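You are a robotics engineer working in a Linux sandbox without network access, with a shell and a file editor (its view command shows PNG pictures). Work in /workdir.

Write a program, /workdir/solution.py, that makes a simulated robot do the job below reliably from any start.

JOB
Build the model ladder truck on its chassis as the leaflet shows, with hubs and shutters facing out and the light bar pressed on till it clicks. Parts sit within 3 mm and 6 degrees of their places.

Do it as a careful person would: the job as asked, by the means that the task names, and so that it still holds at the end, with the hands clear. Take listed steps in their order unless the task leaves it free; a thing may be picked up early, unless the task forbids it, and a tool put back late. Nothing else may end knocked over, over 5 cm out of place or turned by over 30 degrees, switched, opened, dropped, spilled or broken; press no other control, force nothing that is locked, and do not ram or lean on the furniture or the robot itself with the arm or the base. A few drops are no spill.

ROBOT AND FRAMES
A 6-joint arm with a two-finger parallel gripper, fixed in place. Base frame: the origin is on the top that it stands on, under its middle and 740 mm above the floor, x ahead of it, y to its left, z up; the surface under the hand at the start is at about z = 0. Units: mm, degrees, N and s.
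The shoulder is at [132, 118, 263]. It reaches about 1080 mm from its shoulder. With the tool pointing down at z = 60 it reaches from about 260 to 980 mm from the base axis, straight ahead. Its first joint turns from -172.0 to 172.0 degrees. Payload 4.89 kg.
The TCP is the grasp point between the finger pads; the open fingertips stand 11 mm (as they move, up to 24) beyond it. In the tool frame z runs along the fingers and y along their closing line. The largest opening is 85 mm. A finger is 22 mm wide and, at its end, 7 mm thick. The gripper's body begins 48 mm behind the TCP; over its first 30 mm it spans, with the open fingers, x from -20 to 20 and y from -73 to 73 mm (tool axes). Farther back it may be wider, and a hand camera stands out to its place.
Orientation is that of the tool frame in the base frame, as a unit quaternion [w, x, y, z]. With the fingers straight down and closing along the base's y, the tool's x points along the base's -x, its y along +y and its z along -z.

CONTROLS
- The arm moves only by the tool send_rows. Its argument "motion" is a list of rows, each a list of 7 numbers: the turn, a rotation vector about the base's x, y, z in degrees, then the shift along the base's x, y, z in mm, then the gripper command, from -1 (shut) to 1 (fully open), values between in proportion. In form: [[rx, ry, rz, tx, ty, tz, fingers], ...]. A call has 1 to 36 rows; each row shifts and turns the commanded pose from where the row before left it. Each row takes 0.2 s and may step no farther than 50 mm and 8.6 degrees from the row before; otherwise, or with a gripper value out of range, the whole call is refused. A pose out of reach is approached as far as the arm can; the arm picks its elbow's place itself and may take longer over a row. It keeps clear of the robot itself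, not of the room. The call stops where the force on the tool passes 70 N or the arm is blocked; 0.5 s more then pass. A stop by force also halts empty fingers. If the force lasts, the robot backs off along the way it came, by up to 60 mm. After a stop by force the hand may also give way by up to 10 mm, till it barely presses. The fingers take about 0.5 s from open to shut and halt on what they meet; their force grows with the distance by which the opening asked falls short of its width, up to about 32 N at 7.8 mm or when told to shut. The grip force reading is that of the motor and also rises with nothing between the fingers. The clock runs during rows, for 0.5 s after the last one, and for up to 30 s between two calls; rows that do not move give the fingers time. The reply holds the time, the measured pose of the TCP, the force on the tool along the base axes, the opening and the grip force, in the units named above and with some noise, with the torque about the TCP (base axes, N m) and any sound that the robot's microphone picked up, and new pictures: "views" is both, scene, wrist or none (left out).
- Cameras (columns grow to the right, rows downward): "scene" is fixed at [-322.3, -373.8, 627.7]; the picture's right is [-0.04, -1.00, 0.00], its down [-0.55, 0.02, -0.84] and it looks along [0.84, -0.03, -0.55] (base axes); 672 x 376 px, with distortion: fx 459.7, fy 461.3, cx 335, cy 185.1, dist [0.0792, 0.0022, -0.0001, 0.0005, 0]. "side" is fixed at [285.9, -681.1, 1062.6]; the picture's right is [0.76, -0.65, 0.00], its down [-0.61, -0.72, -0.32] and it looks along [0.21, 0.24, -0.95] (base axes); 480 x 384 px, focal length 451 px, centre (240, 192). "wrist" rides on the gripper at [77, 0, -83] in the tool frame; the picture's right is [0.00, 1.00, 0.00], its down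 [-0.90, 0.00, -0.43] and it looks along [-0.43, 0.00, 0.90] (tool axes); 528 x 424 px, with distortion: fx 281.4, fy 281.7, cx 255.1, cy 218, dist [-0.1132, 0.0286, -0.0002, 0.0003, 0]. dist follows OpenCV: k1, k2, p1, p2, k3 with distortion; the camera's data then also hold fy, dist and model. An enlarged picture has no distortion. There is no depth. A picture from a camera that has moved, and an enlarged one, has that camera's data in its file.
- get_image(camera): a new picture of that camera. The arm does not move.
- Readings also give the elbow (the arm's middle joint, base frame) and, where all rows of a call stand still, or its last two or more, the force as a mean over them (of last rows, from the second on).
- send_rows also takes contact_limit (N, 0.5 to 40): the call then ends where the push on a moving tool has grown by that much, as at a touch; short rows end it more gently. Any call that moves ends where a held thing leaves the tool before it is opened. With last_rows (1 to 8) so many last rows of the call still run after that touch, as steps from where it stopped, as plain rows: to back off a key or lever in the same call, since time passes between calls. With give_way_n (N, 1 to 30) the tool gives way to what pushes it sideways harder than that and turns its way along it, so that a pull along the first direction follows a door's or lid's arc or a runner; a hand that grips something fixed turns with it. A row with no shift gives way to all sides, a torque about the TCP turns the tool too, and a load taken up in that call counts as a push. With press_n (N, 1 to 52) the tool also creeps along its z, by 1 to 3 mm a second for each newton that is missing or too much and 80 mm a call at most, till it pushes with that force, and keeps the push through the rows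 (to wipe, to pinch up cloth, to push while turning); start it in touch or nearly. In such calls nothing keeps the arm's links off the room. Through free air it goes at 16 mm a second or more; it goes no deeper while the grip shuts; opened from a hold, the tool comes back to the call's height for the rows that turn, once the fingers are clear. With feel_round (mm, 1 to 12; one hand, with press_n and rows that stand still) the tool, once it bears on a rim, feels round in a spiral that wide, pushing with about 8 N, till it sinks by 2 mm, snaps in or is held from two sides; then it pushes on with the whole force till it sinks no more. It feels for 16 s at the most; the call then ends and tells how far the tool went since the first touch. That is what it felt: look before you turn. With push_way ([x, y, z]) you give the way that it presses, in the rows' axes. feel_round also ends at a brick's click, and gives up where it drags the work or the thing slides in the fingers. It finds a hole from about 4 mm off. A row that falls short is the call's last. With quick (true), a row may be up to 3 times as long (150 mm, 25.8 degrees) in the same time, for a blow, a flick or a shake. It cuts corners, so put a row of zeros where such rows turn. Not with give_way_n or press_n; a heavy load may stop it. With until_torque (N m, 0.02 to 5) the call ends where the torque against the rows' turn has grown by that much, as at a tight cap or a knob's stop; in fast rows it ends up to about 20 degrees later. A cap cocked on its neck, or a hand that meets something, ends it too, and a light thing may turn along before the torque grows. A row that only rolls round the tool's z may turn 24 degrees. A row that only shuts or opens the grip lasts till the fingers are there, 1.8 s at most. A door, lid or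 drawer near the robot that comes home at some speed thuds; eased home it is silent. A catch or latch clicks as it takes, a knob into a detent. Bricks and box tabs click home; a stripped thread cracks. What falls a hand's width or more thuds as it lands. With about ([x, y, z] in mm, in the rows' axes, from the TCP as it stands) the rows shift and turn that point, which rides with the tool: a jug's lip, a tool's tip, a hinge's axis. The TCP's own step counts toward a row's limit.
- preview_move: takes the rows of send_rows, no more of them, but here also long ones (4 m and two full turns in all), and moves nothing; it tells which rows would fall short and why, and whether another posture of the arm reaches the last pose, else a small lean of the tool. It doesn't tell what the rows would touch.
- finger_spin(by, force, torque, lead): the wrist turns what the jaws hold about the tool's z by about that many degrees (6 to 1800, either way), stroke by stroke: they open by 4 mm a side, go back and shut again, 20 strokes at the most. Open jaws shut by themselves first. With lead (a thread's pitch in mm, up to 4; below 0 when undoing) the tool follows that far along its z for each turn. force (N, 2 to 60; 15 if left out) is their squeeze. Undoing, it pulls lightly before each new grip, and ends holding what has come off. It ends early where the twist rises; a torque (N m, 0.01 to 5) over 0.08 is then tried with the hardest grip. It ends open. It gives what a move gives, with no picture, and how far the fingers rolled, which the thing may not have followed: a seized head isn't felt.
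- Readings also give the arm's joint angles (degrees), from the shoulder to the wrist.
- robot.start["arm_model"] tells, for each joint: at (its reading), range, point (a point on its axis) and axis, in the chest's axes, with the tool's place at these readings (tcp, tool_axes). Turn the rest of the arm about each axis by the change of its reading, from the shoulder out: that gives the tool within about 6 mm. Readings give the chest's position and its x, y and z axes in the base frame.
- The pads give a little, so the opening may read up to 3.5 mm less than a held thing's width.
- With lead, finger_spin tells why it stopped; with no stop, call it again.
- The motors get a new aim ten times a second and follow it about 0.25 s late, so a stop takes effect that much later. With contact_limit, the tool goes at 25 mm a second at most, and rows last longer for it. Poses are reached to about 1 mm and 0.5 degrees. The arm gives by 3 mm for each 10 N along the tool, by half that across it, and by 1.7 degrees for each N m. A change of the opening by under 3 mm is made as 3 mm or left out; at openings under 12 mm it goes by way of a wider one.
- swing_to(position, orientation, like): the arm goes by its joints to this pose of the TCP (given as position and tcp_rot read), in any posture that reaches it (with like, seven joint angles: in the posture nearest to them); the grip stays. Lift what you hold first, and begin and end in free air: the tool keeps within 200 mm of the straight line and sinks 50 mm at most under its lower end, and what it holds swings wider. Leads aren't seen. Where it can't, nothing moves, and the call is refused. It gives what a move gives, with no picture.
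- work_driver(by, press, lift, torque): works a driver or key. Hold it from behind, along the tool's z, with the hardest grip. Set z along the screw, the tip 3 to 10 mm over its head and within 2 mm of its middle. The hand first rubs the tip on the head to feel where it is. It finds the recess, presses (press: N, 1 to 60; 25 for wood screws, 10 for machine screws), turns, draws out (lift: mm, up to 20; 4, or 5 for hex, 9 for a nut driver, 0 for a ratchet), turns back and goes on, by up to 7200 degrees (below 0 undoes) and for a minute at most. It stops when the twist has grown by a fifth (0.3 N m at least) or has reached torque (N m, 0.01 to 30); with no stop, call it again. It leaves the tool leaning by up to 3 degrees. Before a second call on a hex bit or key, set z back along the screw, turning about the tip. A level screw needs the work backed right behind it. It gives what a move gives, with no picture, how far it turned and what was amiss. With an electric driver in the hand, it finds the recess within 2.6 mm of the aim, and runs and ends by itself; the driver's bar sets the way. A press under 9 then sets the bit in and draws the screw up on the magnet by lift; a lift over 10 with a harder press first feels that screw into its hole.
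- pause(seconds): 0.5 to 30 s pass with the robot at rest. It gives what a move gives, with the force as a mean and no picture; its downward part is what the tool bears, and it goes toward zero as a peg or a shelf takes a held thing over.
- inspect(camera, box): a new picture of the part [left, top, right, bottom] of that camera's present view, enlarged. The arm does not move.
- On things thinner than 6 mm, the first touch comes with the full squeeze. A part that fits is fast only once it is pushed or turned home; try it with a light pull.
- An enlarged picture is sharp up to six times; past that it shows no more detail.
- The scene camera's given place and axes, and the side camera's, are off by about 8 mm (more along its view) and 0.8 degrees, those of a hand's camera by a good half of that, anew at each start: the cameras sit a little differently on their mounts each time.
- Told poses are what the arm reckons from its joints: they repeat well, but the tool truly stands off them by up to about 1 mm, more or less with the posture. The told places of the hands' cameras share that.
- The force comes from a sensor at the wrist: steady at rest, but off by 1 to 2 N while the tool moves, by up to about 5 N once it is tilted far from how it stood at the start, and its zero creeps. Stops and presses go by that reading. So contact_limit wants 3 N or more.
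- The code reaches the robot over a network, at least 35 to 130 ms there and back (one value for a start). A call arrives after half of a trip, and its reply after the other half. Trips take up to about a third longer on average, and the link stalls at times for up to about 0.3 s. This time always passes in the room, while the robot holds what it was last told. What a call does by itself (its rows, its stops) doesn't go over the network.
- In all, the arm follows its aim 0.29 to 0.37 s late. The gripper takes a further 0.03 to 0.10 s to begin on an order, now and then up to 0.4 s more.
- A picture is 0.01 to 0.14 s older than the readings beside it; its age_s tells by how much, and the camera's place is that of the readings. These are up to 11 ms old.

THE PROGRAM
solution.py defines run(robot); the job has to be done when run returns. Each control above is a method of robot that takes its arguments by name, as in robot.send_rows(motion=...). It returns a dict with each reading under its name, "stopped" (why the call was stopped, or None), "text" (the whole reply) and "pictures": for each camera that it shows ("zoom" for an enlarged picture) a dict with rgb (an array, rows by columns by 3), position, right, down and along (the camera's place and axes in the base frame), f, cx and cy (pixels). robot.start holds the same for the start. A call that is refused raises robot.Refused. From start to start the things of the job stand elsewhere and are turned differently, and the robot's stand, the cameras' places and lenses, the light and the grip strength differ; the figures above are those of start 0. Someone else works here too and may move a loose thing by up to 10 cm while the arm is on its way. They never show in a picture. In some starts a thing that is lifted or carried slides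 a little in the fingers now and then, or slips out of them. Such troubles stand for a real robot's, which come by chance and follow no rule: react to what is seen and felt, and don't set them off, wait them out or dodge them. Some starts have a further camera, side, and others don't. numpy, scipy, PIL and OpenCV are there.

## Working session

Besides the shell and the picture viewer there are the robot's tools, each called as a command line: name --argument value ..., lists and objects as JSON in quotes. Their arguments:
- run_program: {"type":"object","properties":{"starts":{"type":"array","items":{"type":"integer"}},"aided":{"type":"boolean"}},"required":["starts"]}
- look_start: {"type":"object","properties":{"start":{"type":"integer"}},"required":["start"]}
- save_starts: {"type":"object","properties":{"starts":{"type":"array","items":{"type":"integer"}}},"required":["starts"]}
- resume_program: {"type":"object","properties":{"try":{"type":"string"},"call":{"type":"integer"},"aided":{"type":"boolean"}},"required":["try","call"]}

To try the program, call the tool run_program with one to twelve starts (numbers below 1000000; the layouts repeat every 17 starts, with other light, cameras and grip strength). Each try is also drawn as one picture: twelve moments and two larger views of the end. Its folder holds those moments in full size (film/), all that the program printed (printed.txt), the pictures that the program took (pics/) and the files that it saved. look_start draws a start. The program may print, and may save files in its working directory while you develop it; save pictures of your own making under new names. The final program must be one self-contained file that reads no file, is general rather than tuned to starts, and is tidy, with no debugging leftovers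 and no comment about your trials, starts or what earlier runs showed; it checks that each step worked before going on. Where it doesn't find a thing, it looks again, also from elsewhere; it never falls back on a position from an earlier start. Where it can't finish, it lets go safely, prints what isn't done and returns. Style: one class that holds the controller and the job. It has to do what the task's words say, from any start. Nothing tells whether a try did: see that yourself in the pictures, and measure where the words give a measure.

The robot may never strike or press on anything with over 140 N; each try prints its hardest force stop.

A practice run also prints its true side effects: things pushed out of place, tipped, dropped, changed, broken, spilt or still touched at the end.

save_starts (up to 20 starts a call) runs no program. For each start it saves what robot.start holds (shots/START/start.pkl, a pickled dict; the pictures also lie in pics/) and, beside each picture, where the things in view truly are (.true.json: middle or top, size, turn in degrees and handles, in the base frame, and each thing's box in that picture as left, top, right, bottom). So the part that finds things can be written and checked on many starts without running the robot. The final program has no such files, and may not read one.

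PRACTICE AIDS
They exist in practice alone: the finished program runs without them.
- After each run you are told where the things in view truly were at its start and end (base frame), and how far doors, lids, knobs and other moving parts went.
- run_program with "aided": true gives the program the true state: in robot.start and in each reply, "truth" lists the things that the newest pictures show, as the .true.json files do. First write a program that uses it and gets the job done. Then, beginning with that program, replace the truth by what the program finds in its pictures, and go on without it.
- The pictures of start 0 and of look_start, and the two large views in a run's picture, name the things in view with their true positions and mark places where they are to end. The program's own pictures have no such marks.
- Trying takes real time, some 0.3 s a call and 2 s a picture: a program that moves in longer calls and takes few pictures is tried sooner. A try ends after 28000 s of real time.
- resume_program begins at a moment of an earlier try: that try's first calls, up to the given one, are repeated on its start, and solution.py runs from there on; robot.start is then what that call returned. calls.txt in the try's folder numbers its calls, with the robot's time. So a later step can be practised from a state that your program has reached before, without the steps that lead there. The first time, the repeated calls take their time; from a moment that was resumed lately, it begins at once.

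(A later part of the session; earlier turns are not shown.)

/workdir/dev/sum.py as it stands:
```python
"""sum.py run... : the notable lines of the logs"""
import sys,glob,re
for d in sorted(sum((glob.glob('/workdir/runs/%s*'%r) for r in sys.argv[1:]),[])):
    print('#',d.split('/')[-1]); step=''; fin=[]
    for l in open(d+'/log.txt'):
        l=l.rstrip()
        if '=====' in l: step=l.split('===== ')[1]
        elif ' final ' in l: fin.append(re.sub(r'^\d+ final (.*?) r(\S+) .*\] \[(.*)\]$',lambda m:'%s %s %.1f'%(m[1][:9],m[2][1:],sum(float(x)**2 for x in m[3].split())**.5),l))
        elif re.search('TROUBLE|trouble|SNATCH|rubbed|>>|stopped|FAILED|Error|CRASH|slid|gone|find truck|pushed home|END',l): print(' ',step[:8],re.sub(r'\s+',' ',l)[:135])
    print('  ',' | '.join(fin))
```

run_program --starts '[0,1,4,5,8,9]' --aided true

```text
start 0: the program ran to its end; ended at 521 s after 498 calls; force stops 0; side effects: none; picture: runs/026_start0/film.png
truly, at the start (base frame, mm): model truck chassis middle [590.0, -358.0, 34.0], turned -45.0 degrees; model wheel middle [450.0, -364.0, 23.0], turned -45.0 degrees; model wheel middle [494.0, -408.0, 23.0], turned -45.0 degrees; model wheel middle [538.0, -452.0, 23.0], turned -45.0 degrees; model wheel middle [582.0, -496.0, 23.0], turned -45.0 degrees; silver bumper middle [367.0, -85.0, 18.0], turned -142.0 degrees; cab floor middle [467.0, -180.0, 24.0], turned 180.0 degrees; red cab shell middle [385.0, -260.0, 28.0], turned -62.0 degrees; white cab roof middle [227.0, -309.0, 18.0], turned -110.0 degrees; silver pump house middle [195.0, -228.0, 30.0], turned 103.0 degrees; blue water tank middle [791.0, -503.0, 26.0], turned -45.0 degrees; red side locker middle [750.0, -544.0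, 23.0], turned -45.0 degrees; red side locker middle [668.0, -575.0, 23.0], turned 62.0 degrees; silver top deck middle [714.0, -715.0, 17.0], turned 100.0 degrees; yellow ladder pivot middle [533.0, -604.0, 24.0], turned -31.0 degrees; black ladder rest middle [337.0, -106.0, 22.0], turned 40.0 degrees
truly, at the end (base frame, mm): model truck chassis middle [591.0, -356.0, 34.0], turned -46.0 degrees; model wheel middle [524.0, -321.0, 37.0], turned -46.0 degrees; model wheel middle [557.0, -288.0, 37.0], turned 134.0 degrees; model wheel middle [610.0, -410.0, 37.0], turned 134.0 degrees; model wheel middle [880.0, -549.0, 16.0], turned 60.0 degrees; silver bumper middle [367.0, -85.0, 18.0], turned -142.0 degrees; cab floor middle [467.0, -180.0, 24.0], turned 180.0 degrees; red cab shell middle [385.0, -260.0, 28.0], turned -62.0 degrees; white cab roof middle [227.0, -309.0, 18.0], turned -110.0 degrees; silver pump house middle [195.0, -228.0, 30.0], turned 103.0 degrees; blue water tank middle [791.0, -503.0, 26.0], turned -45.0 degrees; red side locker middle [750.0, -544.0, 23.0], turned -45.0 degrees; red side locker middle [668.0, -575.0, 23.0], turned 62.0 degrees; silver top deck middle [714.0, -715.0, 17.0], turned 100.0 degrees; yellow ladder pivot middle [533.0, -604.0, 24.0], turned -31.0 degrees; black ladder rest middle [337.0, -106.0, 22.0], turned 40.0 degrees
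At the wheel: the wheel has slipped out of the fingers.
Stopped: the wheel is not to be found.
Not mounted: wheel, bumper, cab floor, bell, cab shell, cab roof, pump house, tank, locker, locker, deck, ladder rest, pivot, lower ladder, light bar, upper ladder.

start 1: the program ran to its end; ended at 1317 s after 986 calls; force stops 0; side effects: none; picture: runs/026_start1/film.png
truly, at the start (base frame, mm): model truck chassis middle [590.0, -358.0, 34.0], turned -45.0 degrees; model wheel middle [450.0, -364.0, 23.0], turned -45.0 degrees; model wheel middle [494.0, -408.0, 23.0], turned -45.0 degrees; model wheel middle [538.0, -452.0, 23.0], turned -45.0 degrees; model wheel middle [582.0, -496.0, 23.0], turned -45.0 degrees; silver bumper middle [447.0, -215.0, 18.0], turned -23.0 degrees; cab floor middle [409.0, -93.0, 24.0], turned -95.0 degrees; red cab shell middle [271.0, -155.0, 28.0], turned -153.0 degrees; white cab roof middle [336.0, -231.0, 18.0], turned 115.0 degrees; silver pump house middle [409.0, -287.0, 30.0], turned -45.0 degrees; blue water tank middle [848.0, -508.0, 26.0], turned -9.0 degrees; red side locker middle [784.0, -586.0, 23.0], turned -33.0 degrees; red side locker middle [712.0, -508.0, 23.0], turned 41.0 degrees; silver top deck middle [667.0, -627.0, 17.0], turned -45.0 degrees; yellow ladder pivot middle [559.0, -623.0, 24.0], turned -4.0 degrees; black ladder rest middle [347.0, -321.0, 22.0], turned -42.0 degrees
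truly, at the end (base frame, mm): model truck chassis middle [590.0, -358.0, 34.0], turned -45.0 degrees; model wheel middle [522.0, -324.0, 37.0], turned -45.0 degrees; model wheel middle [556.0, -290.0, 37.0], turned 135.0 degrees; model wheel middle [610.0, -411.0, 37.0], turned 135.0 degrees; model wheel middle [643.0, -378.0, 37.0], turned -45.0 degrees; silver bumper middle [511.0, -278.0, 48.0], turned -47.0 degrees; cab floor middle [539.0, -307.0, 68.0], turned -45.0 degrees; red cab shell middle [539.0, -307.0, 75.0], turned -45.0 degrees; white cab roof middle [539.0, -307.0, 99.0], turned -45.0 degrees; silver pump house middle [573.0, -341.0, 74.0], turned 135.0 degrees; blue water tank middle [627.0, -395.0, 70.0], turned -45.0 degrees; red side locker middle [611.0, -411.0, 67.0], turned -45.0 degrees; red side locker middle [642.0, -379.0, 67.0], turned 135.0 degrees; silver top deck middle [627.0, -395.0, 89.0], turned -45.0 degrees; yellow ladder pivot middle [649.0, -417.0, 105.0], turned -45.0 degrees; black ladder rest middle [573.0, -341.0, 102.0], turned 135.0 degrees
At the cab roof: the cab roof has slipped out of the fingers.
At the cab roof: the cab roof has slipped out of the fingers.
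The truck is built.

start 4: the program ran to its end; ended at 1177 s after 867 calls; force stops 0; side effects: none; picture: runs/026_start4/film.png
truly, at the start (base frame, mm): model truck chassis middle [590.0, -358.0, 34.0], turned -45.0 degrees; model wheel middle [450.0, -364.0, 23.0], turned -45.0 degrees; model wheel middle [494.0, -408.0, 23.0], turned -45.0 degrees; model wheel middle [538.0, -452.0, 23.0], turned -45.0 degrees; model wheel middle [582.0, -496.0, 23.0], turned -45.0 degrees; silver bumper middle [368.0, -70.0, 18.0], turned 160.0 degrees; cab floor middle [446.0, -100.0, 24.0], turned -14.0 degrees; red cab shell middle [349.0, -228.0, 28.0], turned -45.0 degrees; white cab roof middle [194.0, -274.0, 18.0], turned 55.0 degrees; silver pump house middle [385.0, -375.0, 30.0], turned 135.0 degrees; blue water tank middle [804.0, -537.0, 26.0], turned -48.0 degrees; red side locker middle [833.0, -499.0, 23.0], turned -47.0 degrees; red side locker middle [768.0, -642.0, 23.0], turned -51.0 degrees; silver top deck middle [671.0, -722.0, 17.0], turned -71.0 degrees; yellow ladder pivot middle [308.0, -419.0, 24.0], turned -37.0 degrees; black ladder rest middle [346.0, -302.0, 22.0], turned -140.0 degrees
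truly, at the end (base frame, mm): model truck chassis middle [590.0, -358.0, 34.0], turned -45.0 degrees; model wheel middle [522.0, -323.0, 37.0], turned -45.0 degrees; model wheel middle [556.0, -290.0, 37.0], turned 135.0 degrees; model wheel middle [610.0, -411.0, 37.0], turned 135.0 degrees; model wheel middle [643.0, -378.0, 37.0], turned -45.0 degrees; silver bumper middle [511.0, -278.0, 48.0], turned -47.0 degrees; cab floor middle [539.0, -307.0, 68.0], turned -45.0 degrees; red cab shell middle [539.0, -307.0, 75.0], turned -45.0 degrees; white cab roof middle [539.0, -308.0, 99.0], turned -45.0 degrees; silver pump house middle [573.0, -341.0, 74.0], turned -45.0 degrees; blue water tank middle [627.0, -395.0, 70.0], turned -45.0 degrees; red side locker middle [642.0, -379.0, 67.0], turned 135.0 degrees; red side locker middle [611.0, -410.0, 67.0], turned -45.0 degrees; silver top deck middle [627.0, -395.0, 89.0], turned -45.0 degrees; yellow ladder pivot middle [650.0, -418.0, 105.0], turned -45.0 degrees; black ladder rest middle [572.0, -341.0, 102.0], turned -45.0 degrees
The truck is built.

start 5: the program ran to its end; ended at 1254 s after 945 calls; force stops 0; side effects: none; picture: runs/026_start5/film.png
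truly, at the start (base frame, mm): model truck chassis middle [590.0, -429.0, 34.0], turned -45.0 degrees; model wheel middle [450.0, -435.0, 23.0], turned -45.0 degrees; model wheel middle [494.0, -479.0, 23.0], turned -45.0 degrees; model wheel middle [538.0, -522.0, 23.0], turned -45.0 degrees; model wheel middle [582.0, -566.0, 23.0], turned -45.0 degrees; silver bumper middle [366.0, -434.0, 18.0], turned 8.0 degrees; cab floor middle [380.0, -180.0, 24.0], turned 173.0 degrees; red cab shell middle [393.0, -321.0, 28.0], turned -10.0 degrees; white cab roof middle [217.0, -357.0, 18.0], turned -29.0 degrees; silver pump house middle [472.0, -269.0, 30.0], turned -103.0 degrees; blue water tank middle [877.0, -590.0, 25.0], turned -179.0 degrees; red side locker middle [750.0, -614.0, 23.0], turned -45.0 degrees; red side locker middle [746.0, -672.0, 23.0], turned -30.0 degrees; silver top deck middle [675.0, -781.0, 17.0], turned 165.0 degrees; yellow ladder pivot middle [529.0, -653.0, 24.0], turned 155.0 degrees; black ladder rest middle [340.0, -491.0, 22.0], turned -32.0 degrees
truly, at the end (base frame, mm): model truck chassis middle [590.0, -429.0, 34.0], turned -45.0 degrees; model wheel middle [522.0, -395.0, 37.0], turned -45.0 degrees; model wheel middle [556.0, -361.0, 37.0], turned 135.0 degrees; model wheel middle [610.0, -482.0, 37.0], turned 135.0 degrees; model wheel middle [643.0, -449.0, 37.0], turned -45.0 degrees; silver bumper middle [511.0, -349.0, 48.0], turned -46.0 degrees; cab floor middle [539.0, -378.0, 68.0], turned -45.0 degrees; red cab shell middle [539.0, -378.0, 75.0], turned -45.0 degrees; white cab roof middle [539.0, -379.0, 99.0], turned -45.0 degrees; silver pump house middle [573.0, -411.0, 74.0], turned 135.0 degrees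; blue water tank middle [626.0, -465.0, 70.0], turned -45.0 degrees; red side locker middle [642.0, -449.0, 67.0], turned 135.0 degrees; red side locker middle [611.0, -481.0, 67.0], turned -45.0 degrees; silver top deck middle [627.0, -465.0, 89.0], turned -45.0 degrees; yellow ladder pivot middle [649.0, -488.0, 105.0], turned 135.0 degrees; black ladder rest middle [573.0, -411.0, 102.0], turned -45.0 degrees
At the cab roof: the cab roof is not where it was.
The truck is built.

start 8: the program ran to its end; ended at 1579 s after 1076 calls; force stops 0; side effects: none; picture: runs/026_start8/film.png
truly, at the start (base frame, mm): model truck chassis middle [519.0, -358.0, 34.0], turned -45.0 degrees; model wheel middle [380.0, -364.0, 23.0], turned -45.0 degrees; model wheel middle [424.0, -408.0, 23.0], turned -45.0 degrees; model wheel middle [467.0, -452.0, 23.0], turned -45.0 degrees; model wheel middle [511.0, -496.0, 23.0], turned -45.0 degrees; silver bumper middle [405.0, -210.0, 18.0], turned -45.0 degrees; cab floor middle [313.0, -257.0, 24.0], turned 100.0 degrees; red cab shell middle [181.0, -294.0, 28.0], turned 26.0 degrees; white cab roof middle [247.0, -354.0, 18.0], turned 131.0 degrees; silver pump house middle [243.0, -79.0, 28.0], turned 44.0 degrees; blue water tank middle [664.0, -491.0, 26.0], turned 22.0 degrees; red side locker middle [767.0, -588.0, 23.0], turned -145.0 degrees; red side locker middle [591.0, -543.0, 23.0], turned 137.0 degrees; silver top deck middle [596.0, -627.0, 17.0], turned -45.0 degrees; yellow ladder pivot middle [550.0, -706.0, 24.0], turned 69.0 degrees; black ladder rest middle [245.0, -152.0, 22.0], turned -48.0 degrees
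truly, at the end (base frame, mm): model truck chassis middle [519.0, -358.0, 34.0], turned -45.0 degrees; model wheel middle [451.0, -324.0, 37.0], turned -45.0 degrees; model wheel middle [485.0, -290.0, 37.0], turned 135.0 degrees; model wheel middle [539.0, -411.0, 37.0], turned 135.0 degrees; model wheel middle [573.0, -378.0, 37.0], turned -45.0 degrees; silver bumper middle [440.0, -278.0, 48.0], turned -45.0 degrees; cab floor middle [468.0, -307.0, 68.0], turned -45.0 degrees; red cab shell middle [468.0, -307.0, 75.0], turned -45.0 degrees; white cab roof middle [468.0, -307.0, 99.0], turned -45.0 degrees; silver pump house middle [502.0, -341.0, 74.0], turned -45.0 degrees; blue water tank middle [556.0, -395.0, 70.0], turned -45.0 degrees; red side locker middle [540.0, -411.0, 67.0], turned -45.0 degrees; red side locker middle [572.0, -379.0, 67.0], turned 135.0 degrees; silver top deck middle [557.0, -395.0, 89.0], turned -45.0 degrees; yellow ladder pivot middle [580.0, -418.0, 105.0], turned -44.0 degrees; black ladder rest middle [502.0, -341.0, 102.0], turned 135.0 degrees
At the bumper: the bumper has slipped out of the fingers.
At the tank: the tank has slipped out of the fingers.
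At the locker: the locker does not go on.
The truck is built.

start 9: the program ran to its end; ended at 1162 s after 845 calls; force stops 0; side effects: none; picture: runs/026_start9/film.png
truly, at the start (base frame, mm): model truck chassis middle [590.0, -358.0, 34.0], turned -45.0 degrees; model wheel middle [450.0, -364.0, 23.0], turned -45.0 degrees; model wheel middle [494.0, -408.0, 23.0], turned -45.0 degrees; model wheel middle [538.0, -452.0, 23.0], turned -45.0 degrees; model wheel middle [582.0, -496.0, 23.0], turned -45.0 degrees; silver bumper middle [429.0, -250.0, 18.0], turned -79.0 degrees; cab floor middle [416.0, -161.0, 24.0], turned -45.0 degrees; red cab shell middle [365.0, -90.0, 28.0], turned 141.0 degrees; white cab roof middle [320.0, -271.0, 18.0], turned 137.0 degrees; silver pump house middle [363.0, -212.0, 30.0], turned -95.0 degrees; blue water tank middle [839.0, -517.0, 26.0], turned 154.0 degrees; red side locker middle [750.0, -544.0, 23.0], turned -45.0 degrees; red side locker middle [699.0, -560.0, 23.0], turned 157.0 degrees; silver top deck middle [695.0, -708.0, 17.0], turned -77.0 degrees; yellow ladder pivot middle [638.0, -587.0, 24.0], turned 43.0 degrees; black ladder rest middle [370.0, -378.0, 22.0], turned 44.0 degrees
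truly, at the end (base frame, mm): model truck chassis middle [590.0, -358.0, 34.0], turned -45.0 degrees; model wheel middle [522.0, -324.0, 37.0], turned -45.0 degrees; model wheel middle [555.0, -290.0, 37.0], turned 135.0 degrees; model wheel middle [609.0, -412.0, 37.0], turned 135.0 degrees; model wheel middle [643.0, -378.0, 37.0], turned -45.0 degrees; silver bumper middle [511.0, -279.0, 48.0], turned -46.0 degrees; cab floor middle [539.0, -307.0, 68.0], turned -45.0 degrees; red cab shell middle [539.0, -307.0, 75.0], turned -45.0 degrees; white cab roof middle [539.0, -307.0, 99.0], turned -45.0 degrees; silver pump house middle [572.0, -341.0, 74.0], turned -45.0 degrees; blue water tank middle [627.0, -395.0, 70.0], turned 135.0 degrees; red side locker middle [611.0, -410.0, 67.0], turned -45.0 degrees; red side locker middle [642.0, -379.0, 67.0], turned 135.0 degrees; silver top deck middle [627.0, -395.0, 89.0], turned -45.0 degrees; yellow ladder pivot middle [650.0, -418.0, 105.0], turned -45.0 degrees; black ladder rest middle [572.0, -341.0, 102.0], turned -45.0 degrees
The truck is built.
```

```bash
cd /workdir; for s in 0 1 4 5 8 9; do python dev/sum.py 026_start$s | cut -c1-200; done
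```

```text
# 026_start0
  wheel 121 slid 10.0 from s0.66 n17 to r0.62 s0.70 c0.90 n26 [-5.59 0.09 3.03] [ 0.06 -7.05 0.03]
  wheel 127 slid 10.0 from s0.50 n59 to r0.59 s0.65 c0.90 n63 [ 6.58 -0.08 -3.75] [-0.05 8.33 0. ]
  wheel 241 stopped: stopped in row 5: the held thing left the tool; the commanded pose is now the measured one
  wheel 241 TROUBLE the wheel has slipped out of the fingers
  wheel 496 FAILED ~~~~~^^
  wheel  raise LookupError(f"the {piece.name} is not to be found")
  wheel LookupError: the wheel is not to be found
  wheel 497 >> heard: thud
  wheel 498 END real 768 s
   
# 026_start1
  bumper 282 rubbed, short 3.49 [-0.8 1.4 0.7] [-0.57 0.45 -3.49 0.28 0.36 0.08]
  cab shel 384 slid 1.2 from s0.33 n786 to r0.65 s0.76 c0.85 n726 [-1.84 0.33 9.3 ] [-0.16 -1.04 0.02]
  cab shel 387 slid 1.2 from s0.50 n784 to r0.75 s0.78 c0.96 n781 [1.29 0.82 2.9 ] [-1.34 3.59 -0.2 ]
  cab roof 426 stopped: stopped in row 10: the held thing left the tool; the commanded pose is now the measured one
  cab roof 426 TROUBLE the cab roof has slipped out of the fingers
  cab roof 481 stopped: stopped in row 32: the held thing left the tool; the commanded pose is now the measured one
  cab roof 481 TROUBLE the cab roof has slipped out of the fingers
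  cab roof 533 slid 1.2 from s0.19 n137 to r0.51 s0.71 c0.71 n136 [2.41 0.12 1.51] [-0. -0.22 -0. ]
  cab roof 568 slid 1.2 from s0.47 n166 to r0.49 s0.54 c0.91 n169 [ 0.41 0.01 -0.99] [-0.12 -0.12 -0.17]
  light ba 927 >> heard: snap
  end 986 END real 1935 s
   wheel .53 0.3 | wheel .44 0.3 | wheel .50 0.9 | wheel .60 0.5 | bell .63 1.2 | locker .62 2.0 | locker .65 1.1 | ladder st 0.3 | pivot .71 0.4 | light bar .69 0.8 | upper lad .71 1.1
# 026_start4
  light ba 806 >> heard: snap
  end 867 END real 1580 s
   wheel .43 0.6 | wheel .47 0.9 | wheel .43 0.6 | wheel .41 1.3 | bell .67 2.0 | locker .49 1.6 | locker .53 1.8 | ladder st 0.8 | pivot .70 0.8 | light bar .72 0.7 | upper lad .67 1.1
# 026_start5
  cab roof 410 TROUBLE the cab roof is not where it was
  locker 647 rubbed, short 4.01 [-0.4 0.3 0.3] [-0.58 0.33 -4.01 0.17 0.09 -0.05]
  light ba 884 >> heard: snap
  end 945 END real 1807 s
   wheel .48 0.4 | wheel .49 0.3 | wheel .54 0.2 | wheel .47 1.2 | bell .68 0.7 | locker .58 1.7 | locker .55 1.8 | ladder st 0.9 | pivot .73 0.8 | light bar .74 0.8 | upper lad .69 1.0
# 026_start8
  wheel 244 slid 10.0 from s0.62 n16 to r0.66 s0.67 c0.99 n23 [-3.43 0.06 1.54] [ 0.03 -5.11 0.02]
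  bumper 267 stopped: stopped in row 6: the held thing left the tool; the commanded pose is now the measured one
  bumper 267 TROUBLE the bumper has slipped out of the fingers
  pump hou 555 slid 1.2 from s0.16 n116 to r0.64 s0.75 c0.86 n70 [ 0.15 -0.01 4.91] [ 0.03 -0.39 -0.05]
  pump hou 559 rubbed, short 2.32 [-2.2 2.6 -0.7] [-0.13 0.07 -2.32 -0.35 -0.08 -0.24]
  tank 589 stopped: stopped in row 6: the held thing left the tool; the commanded pose is now the measured one
  tank 589 TROUBLE the tank has slipped out of the fingers
  locker 716 slid 1.2 from s0.63 n72 to r0.77 s0.77 c0.99 n76 [ 0.36 0.1 -2.45] [ 0.17 0.71 -0.05]
  locker 725 rubbed, short 5.77 [-1.1 0.6 2.6] [-0.49 0.22 -5.76 0.01 0.31 0.89]
  locker 732 rubbed, short 5.52 [-1. 0.4 2.9] [-0.38 0.24 -5.52 0.21 0.4 0.51]
  locker 739 rubbed, short 6.27 [-1.1 1.7 1.6] [ 0.16 0.22 -6.27 0.12 -0.01 -1.06]
  locker 746 rubbed, short 5.42 [-0.9 1.2 5.8] [-0.74 -0.06 -5.41 -0. -0.02 -0.26]
  locker 752 rubbed, short 5.53 [-0.7 0.1 0.1] [-0.23 -0.63 -5.53 0.2 -0.07 0.69]
  locker 758 rubbed, short 5.77 [-1.6 3.4 0.9] [-0.22 0.61 -5.76 -0.2 0.13 0.71]
  locker 764 rubbed, short 6.85 [-0.5 0.1 0.2] [-0.22 -1.2 -6.85 0.03 0.19 -0.49]
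  locker 771 rubbed, short 5.77 [ 3.2 -2.6 2.2] [-0.72 0.37 -5.76 -0.27 -0.43 -0.24]
  locker 773 TROUBLE the locker does not go on
  ladder r 897 rubbed, short 2.69 [-1.1 0.6 -0.1] [-0.58 0.33 -2.63 0.23 0.17 -0.25]
  light ba 1016 >> heard: snap
  end 1076 END real 2492 s
   wheel .48 0.7 | wheel .44 0.4 | wheel .46 0.4 | wheel .57 0.5 | bell .64 1.0 | locker .56 1.4 | locker .59 1.8 | ladder st 0.4 | pivot .70 1.6 | light bar .67 1.0 | upper lad .69 1.0
# 026_start9
  cab shel 391 rubbed, short 4.74 [-2.3 -0.2 -0.6] [ 0.26 0.62 -4.74 0.01 0.21 -0.11]
  light ba 783 >> heard: snap
  end 845 END real 1676 s
   wheel .55 0.9 | wheel .40 0.2 | wheel .50 0.4 | wheel .35 0.3 | bell .67 0.3 | locker .62 1.5 | locker .52 0.4 | ladder st 0.9 | pivot .73 1.0 | light bar .71 1.0 | upper lad .68 0.4
```

```bash
cd /workdir && cat dev/search.py
```

```text
class Part2:
    # ------------------------------------------------------------ finding things

    def survey(self, points, slant=8.0):
        return [self.photograph(point, 130.0) for point in points if self.go_look(point, heading(self.mat[:3, 0]), slant, 300.0)]

    def survey_mat(self, slant=8.0, beyond=0.0):
        xs, ys = np.linspace(-375 - beyond, 375 + beyond, 7), np.array([-115 - beyond, 0, 115 + beyond])
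        return self.survey([apply(self.mat, (x, y, 0)) for k, x in enumerate(xs) for y in ys * (-1) ** k], slant)

    def furnish(self, sides):
        """The mat, the table and the leaflet that leans beside the mat, as obstacles."""
        length, width, thickness = MAT_SIZE / [2, 2, 1]
        ground = blocks((length, width, (-60, 0)), (2000, 2000, (-200, -thickness)))
        leaflets = [moved(pose((0, (width + 28) * k, -thickness), turn("z", 90 - 90 * k) @ turn("x", -26)),
                          blocks((218, (0, 60), (0, 325)))) for k in sides]
        self.room = moved(self.mat, np.concatenate([ground, *leaflets]))

    def glimpse_mat(self):
        """A rough pose of the mat from the first pictures, or from new ones with the hand turned elsewhere."""
        pictures = list(self.robot.start["pictures"].values())
        for _ in range(4):
            mat = find_mat([make_view(p) for p in pictures], MAT_SIZE[2], 8)
            if mat is not None:
                return mat
            self.glide(pose(self.tool[:3, 3] + [0, 0, 40], turn("z", 90) @ self.tool[:3, :3]))
            pictures = [self.robot.get_image(camera=c)["pictures"][c] for c in ("scene", "wrist")]
        raise RuntimeError("the mat is not to be seen")

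    def get_bearings(self):
        """Find the mat, the chassis and the parts; the chassis also shows how the camera sits on the hand."""
        self.mat = self.glimpse_mat()
        for slant in (8.0, 20.0, 0.0):
            self.furnish(SIDES)
            views = self.survey_mat(slant)
            plan = make_plan(views, self.mat, (-300, -200), (300, 200), self.room[:1])
            found = detect(plan, self.chassis.kind, [], self.room[:0], False)
            if found and found[0].rating > 0.5 and self.calibrate_on(found[0].pose):
                break
        else:
            raise RuntimeError("the chassis is not to be found")
        for view in views:
            view.camera = view.told @ self.mount_error
        mat = find_mat(views, self.chassis.pose[2, 3], 3)
        self.mat = mat @ pose(rotation=turn("z", 180 * (apply(inverse(mat), middle_of(self.chassis))[1] < 0)))
        self.furnish([1])
        self.take_stock(views)

    def calibrate_on(self, T):
        self.chassis.pose, model, stations = T, self.chassis.kind.model, []
        for yaw, slant in [(0, 10), (-80, 10), (-150, 25), (0, 45), (80, 45), (150, 10)]:
            if self.go_look(apply(T, (0, 0, 30)), heading(T[:3, 0]) + yaw, slant, 260.0):
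                stations.append([self.photograph(apply(T, (x, 0, 30)), 85.0) for x in (-75, 75)])
        mount_error, T = calibrate(stations, model, T)
        support = fit(sum(stations, []), model, T, spread(1, 1, 1, 1), [0.35]).support
        log("calibrated", off(mount_error, np.eye(4)), T[:3, 3], heading(T[:3, 0]), support)  # DEV
        if support > 0.6:
            self.mount_error, self.chassis.pose = mount_error, T
        return support > 0.6

    def loose(self):
        return [p for p in self.pieces if p.name in SEARCH_ORDER and not p.step and p is not self.held]

    def take_stock(self, views, low=(-480, -260), high=(480, 280)):
        """Check the loose pieces against new views, and search these for the ones that are not where they were."""
        for piece in self.loose():
            near = [] if piece.pose is None else views_of(views, middle_of(piece), 4)
            if near:
                seen = appraise(near, piece.kind.model, piece.pose, spread(1, 2, 1.5, 1), (1.5, 0.8), self.bodies(piece))
                if seen.count > 60 and seen.rating < 0.4:
                    log("gone:", piece.name, rated(seen))  # DEV
                    self.lose(piece)
        missing = sorted((p for p in self.loose() if p.pose is None), key=lambda p: SEARCH_ORDER.index(p.name))
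        if not missing:
            return
        supports = np.concatenate([self.room[:1], moved(self.chassis.pose, self.chassis.kind.bulk[:1])])
        plan = make_plan(views, self.mat, low, high, supports)
        dump("stock", self, views, low, high)  # DEV
        leaflet = moved(self.mat, blocks((215, (200, 400), (-20, 100))))
        for fallen, least in ((False, 0.56), (True, 0.35)):
            for piece in (p for p in missing if p.pose is None and (fallen or not p.fallen)):
                cradled = not fallen and piece.name == "wheel"
                known = [p for p in self.known() if p.name != "cradle" or not cradled]
                found = detect(plan, KIT["cradled wheel"] if cradled else piece.kind, known, leaflet, fallen)
                log("search", piece.name, fallen, np.array([r.rating for r in found[:4]]), *[np.r_[apply(inverse(self.mat), r.pose[:3, 3]), r.pose[2, :3]] for r in found[:1]]) if fallen or DEBUG.calls > 100 else 0  # DEV
                piece.guesses = [r.pose for r in found[:4] if r.rating > least - 0.06 * cradled]
                if piece.guesses:
                    piece.pose, piece.fallen = piece.guesses.pop(0), fallen
                    if cradled:
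                        self.pieces.append(new_piece("cradle", piece.pose))

    def lose(self, piece):
        """Note that a piece is no longer where it was."""
        if piece is self.held:
            piece.last_seen, piece.fallen, self.held = self.tool[:3, 3] + 20 * self.tool[:3, 2], True, None
        elif piece.pose is not None:
            piece.last_seen = middle_of(piece)
        piece.pose = None

    def examine(self, piece):
        """Measure a loose piece in close views from several sides; returns whether it is there."""
        part, others, views = piece.kind, self.bodies(piece), []
        point = middle_of(piece)
        across = heading(piece.pose[:3, 1 if abs(piece.pose[2, 1]) < 0.7 else 2])
        across += 180 * (abs(wrapped(across - heading(-self.tool[:3, 0]))) > 90)
        doubt, tolerances = spread(10 if piece.fallen else 4, 5, 4, 3), (3, 2, 1.2, 0.8, 0.5, 0.35)
        variants, seen = part.mistakes + part.tumbles * piece.fallen, None
        for yaw, slant in ((25, 12), (-30, 48), (150, 48), (70, 48)):
            if self.go_look(point, across + yaw, slant, max(185.0, 2.6 * part.model.radius), views, others):
                views.append(self.photograph(point, part.model.radius + 18))
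            if len(views) > 1 + piece.fallen:
                seen = appraise(views, part.model, piece.pose, doubt, tolerances, others)
                seen = best_variant(views, part, variants, seen, spread(2, 3, 2, 2), tolerances[1:], others)
                log("examine", piece.name, rated(seen), off(seen.pose, piece.pose))  # DEV
                if seen.lead > 40 or seen.rating < 0.25:
                    break
        if seen is None:
            return False
        level = laid_flat(part, seen.pose, self.mat[2, 3])
        if level is not None:
            seen = appraise(views, part.model, level, spread(0.1, 2, 2, 0.4), tolerances[-3:], others)
        snap("examine " + piece.name, views, part.model, seen.pose, others)  # DEV
        if seen.rating < (0.5 if piece.fallen else 0.42):
            return False
        piece.pose = seen.pose
        return True

    def search_near(self, point):
        x, y, _ = apply(inverse(self.mat), point)
        spots = [(x + 70 * i, y + 70 * j * (-1) ** i, 15) for i in (-1, 0, 1) for j in (-1, 0, 1)]
        self.take_stock(self.survey(apply(self.mat, spots)), (x - 140, y - 140), (x + 140, y + 140))

    def locate(self, piece):
        """Measure a loose piece, searching for it, ever more widely, if it is not where it was."""
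        for search in (None, "near", (8.0, 0.0), (22.0, 70.0), (38.0, 30.0)):
            if search == "near" and piece.last_seen is not None:
                self.search_near(piece.last_seen)
            elif isinstance(search, tuple):
                self.take_stock(self.survey_mat(*search))
            if piece.pose is not None:
                first = piece.pose
                for piece.pose in [first] + piece.guesses:
                    if self.examine(piece):
                        piece.guesses = []
                        return
                piece.pose, piece.guesses = first, []
                self.lose(piece)
        raise LookupError(f"the {piece.name} is not to be found")

    def mounted(self):
        return [p for p in self.pieces if p.step]

    def truck(self):
        """The truck as far as it is built, as one kind of thing in the chassis' frame."""
        places = [(p.kind, inverse(self.chassis.pose) @ p.pose) for p in self.mounted()]
        return Record(model=shape(*[placed(s, T) for part, T in places for s in part.model.solids]), mistakes=[],
                      bulk=np.concatenate([moved(T, part.bulk) for part, T in places]), alike=[np.eye(4)])

    def move_truck(self, T):
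        motion = T @ inverse(self.chassis.pose)
        for piece in self.mounted():
            piece.pose = squared(motion @ piece.pose)

    def sight_truck(self, views, others=()):
        """Fit the truck to the views and move what is known of it along."""
        model, T = self.truck().model, self.chassis.pose
        seen = fit(views, model, T, spread(0.08, 0.5, 1.0, 0.4), (1.5, 1.0, 0.6, 0.4, 0.3), others)
        if seen.support < 0.6:
            wider = fit(views, model, T, spread(0.08, 3, 6, 0.4), (6, 4, 3, 2, 1.4, 1, 0.6, 0.4, 0.3), others)
            seen = max(seen, wider, key=lambda r: r.support)
        log("  truck s%.2f n%d" % (seen.support, seen.count), off(seen.pose, T))  # DEV
        if seen.support < 0.6: snap("truck", views, model, seen.pose, others)  # DEV
        if seen.count > 60:
            self.chassis.sure = seen.support > 0.45
            if not self.chassis.sure:
                raise RuntimeError("the truck is not where it was")
            self.move_truck(seen.pose)

    def find_truck(self):
        """Search the mat for the truck, which has been moved."""
        views, truck = self.survey_mat(), self.truck()
        plan = make_plan(views, self.mat, (-300, -200), (300, 220), self.room[:1])
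        found = detect(plan, truck, [], self.room[:0], False)
        found.append(appraise(views_of(views, middle_of(self.chassis), 4), truck.model, self.chassis.pose,
                              spread(1, 4, 4, 1), (2.5, 1.5, 0.8)))
        best = max(found, key=lambda r: r.rating)
        log("find truck", rated(best), off(best.pose, self.chassis.pose))  # DEV
        if best.rating < 0.4:
            raise RuntimeError("the truck is not to be found")
        level = pose((*best.pose[:2, 3], self.chassis.pose[2, 3]), turn("z", heading(best.pose[:3, 0])))
        self.move_truck(level)
        self.sight_truck(views_of(views, middle_of(self.chassis), 6))
```

```bash
cd /workdir && awk '$1>=222' runs/026_start0/log.txt | cut -c1-200 | head -50; ls runs/026_start0 runs/026_start0/fits | tail -30; python -c "
import numpy as np
c=np.array([591,-356]);a=np.radians(-46);R=np.array([[np.cos(a),np.sin(a)],[-np.sin(a),np.cos(a)]])
print(R@(np.array([880,-549])-c))"
```

```text
224   truck s0.76 n1883 [ 0.13  0.08 -0.39 -0.03 -0.    0.03]
224 check wheel r0.73 s0.75 c0.97 n183 lead 28 [-0.03  0.39 -0.42  0.42  0.16 -0.22]
224 ===== wheel
230 examine wheel r0.70 s0.75 c0.94 n393 lead 86 [ 0.03 -0.27 -0.73  1.03  0.02 -0.26]
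230 plan w28+14 tip [ 0. -6. 17.] dir [0. 0. 1.] lean 0 cost 3.6  
234 pick wheel r0.68 s0.79 c0.86 n218 [-0.11  0.15  0.03  0.01 -0.    0.04]
240   shut 28.0 4.8 of 28.0 at [ 0.64  0.27  0.37  0.3  -0.12  0.36] [-0.7 -0.1  0.6]
241    stopped: stopped in row 5: the held thing left the tool; the commanded pose is now the measured one
241 TROUBLE the wheel has slipped out of the fingers
269 search wheel True [0.44 0.31] [-50.91 116.91  39.32  -0.03  -0.15   0.99]
278 examine wheel r0.15 s0.28 c0.53 n471 lead 40 [  4.85  -0.2   24.17 178.04  -8.08  -2.94]
341 search wheel True []
411 search wheel True []
496 search wheel True []
496 FAILED ~~~~~^^
  File "solution.py", line 2188, in build
    self.mount(step)
    ~~~~~~~~~~^^^^^^
  File "solution.py", line 2138, in mount
    if self.advance(piece, step, attempt % 3 < 2) and self.check(piece, step):
       ~~~~~~~~~~~~^^^^^^^^^^^^^^^^^^^^^^^^^^^^^^
  File "solution.py", line 2114, in advance
    self.locate(piece)
    ~~~~~~~~~~~^^^^^^^
  File "solution.py", line 1692, in locate
    raise LookupError(f"the {piece.name} is not to be found")
LookupError: the wheel is not to be found
497    >> heard: thud
498 END real 768 s
0097_pick_wheel.jpg
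0105_hold_wheel.jpg
0108_hold_wheel.jpg
0113_hold_wheel.jpg
0119_hold_wheel.jpg
0121_hold_wheel.jpg
0123_hold_wheel.jpg
0127_hold_wheel.jpg
0133_hold_wheel.jpg
0135_hold_wheel.jpg
0141_check_wheel.jpg
0150_examine_wheel.jpg
0154_pick_wheel.jpg
0162_hold_wheel.jpg
0165_hold_wheel.jpg
0170_hold_wheel.jpg
0176_hold_wheel.jpg
0178_hold_wheel.jpg
0184_check_wheel.jpg
0190_examine_wheel.jpg
0194_pick_wheel.jpg
0202_hold_wheel.jpg
0205_hold_wheel.jpg
0210_hold_wheel.jpg
0216_hold_wheel.jpg
0218_hold_wheel.jpg
0224_check_wheel.jpg
0230_examine_wheel.jpg
0234_pick_wheel.jpg
0278_examine_wheel.jpg
[339.58885053  73.8201368 ]
```

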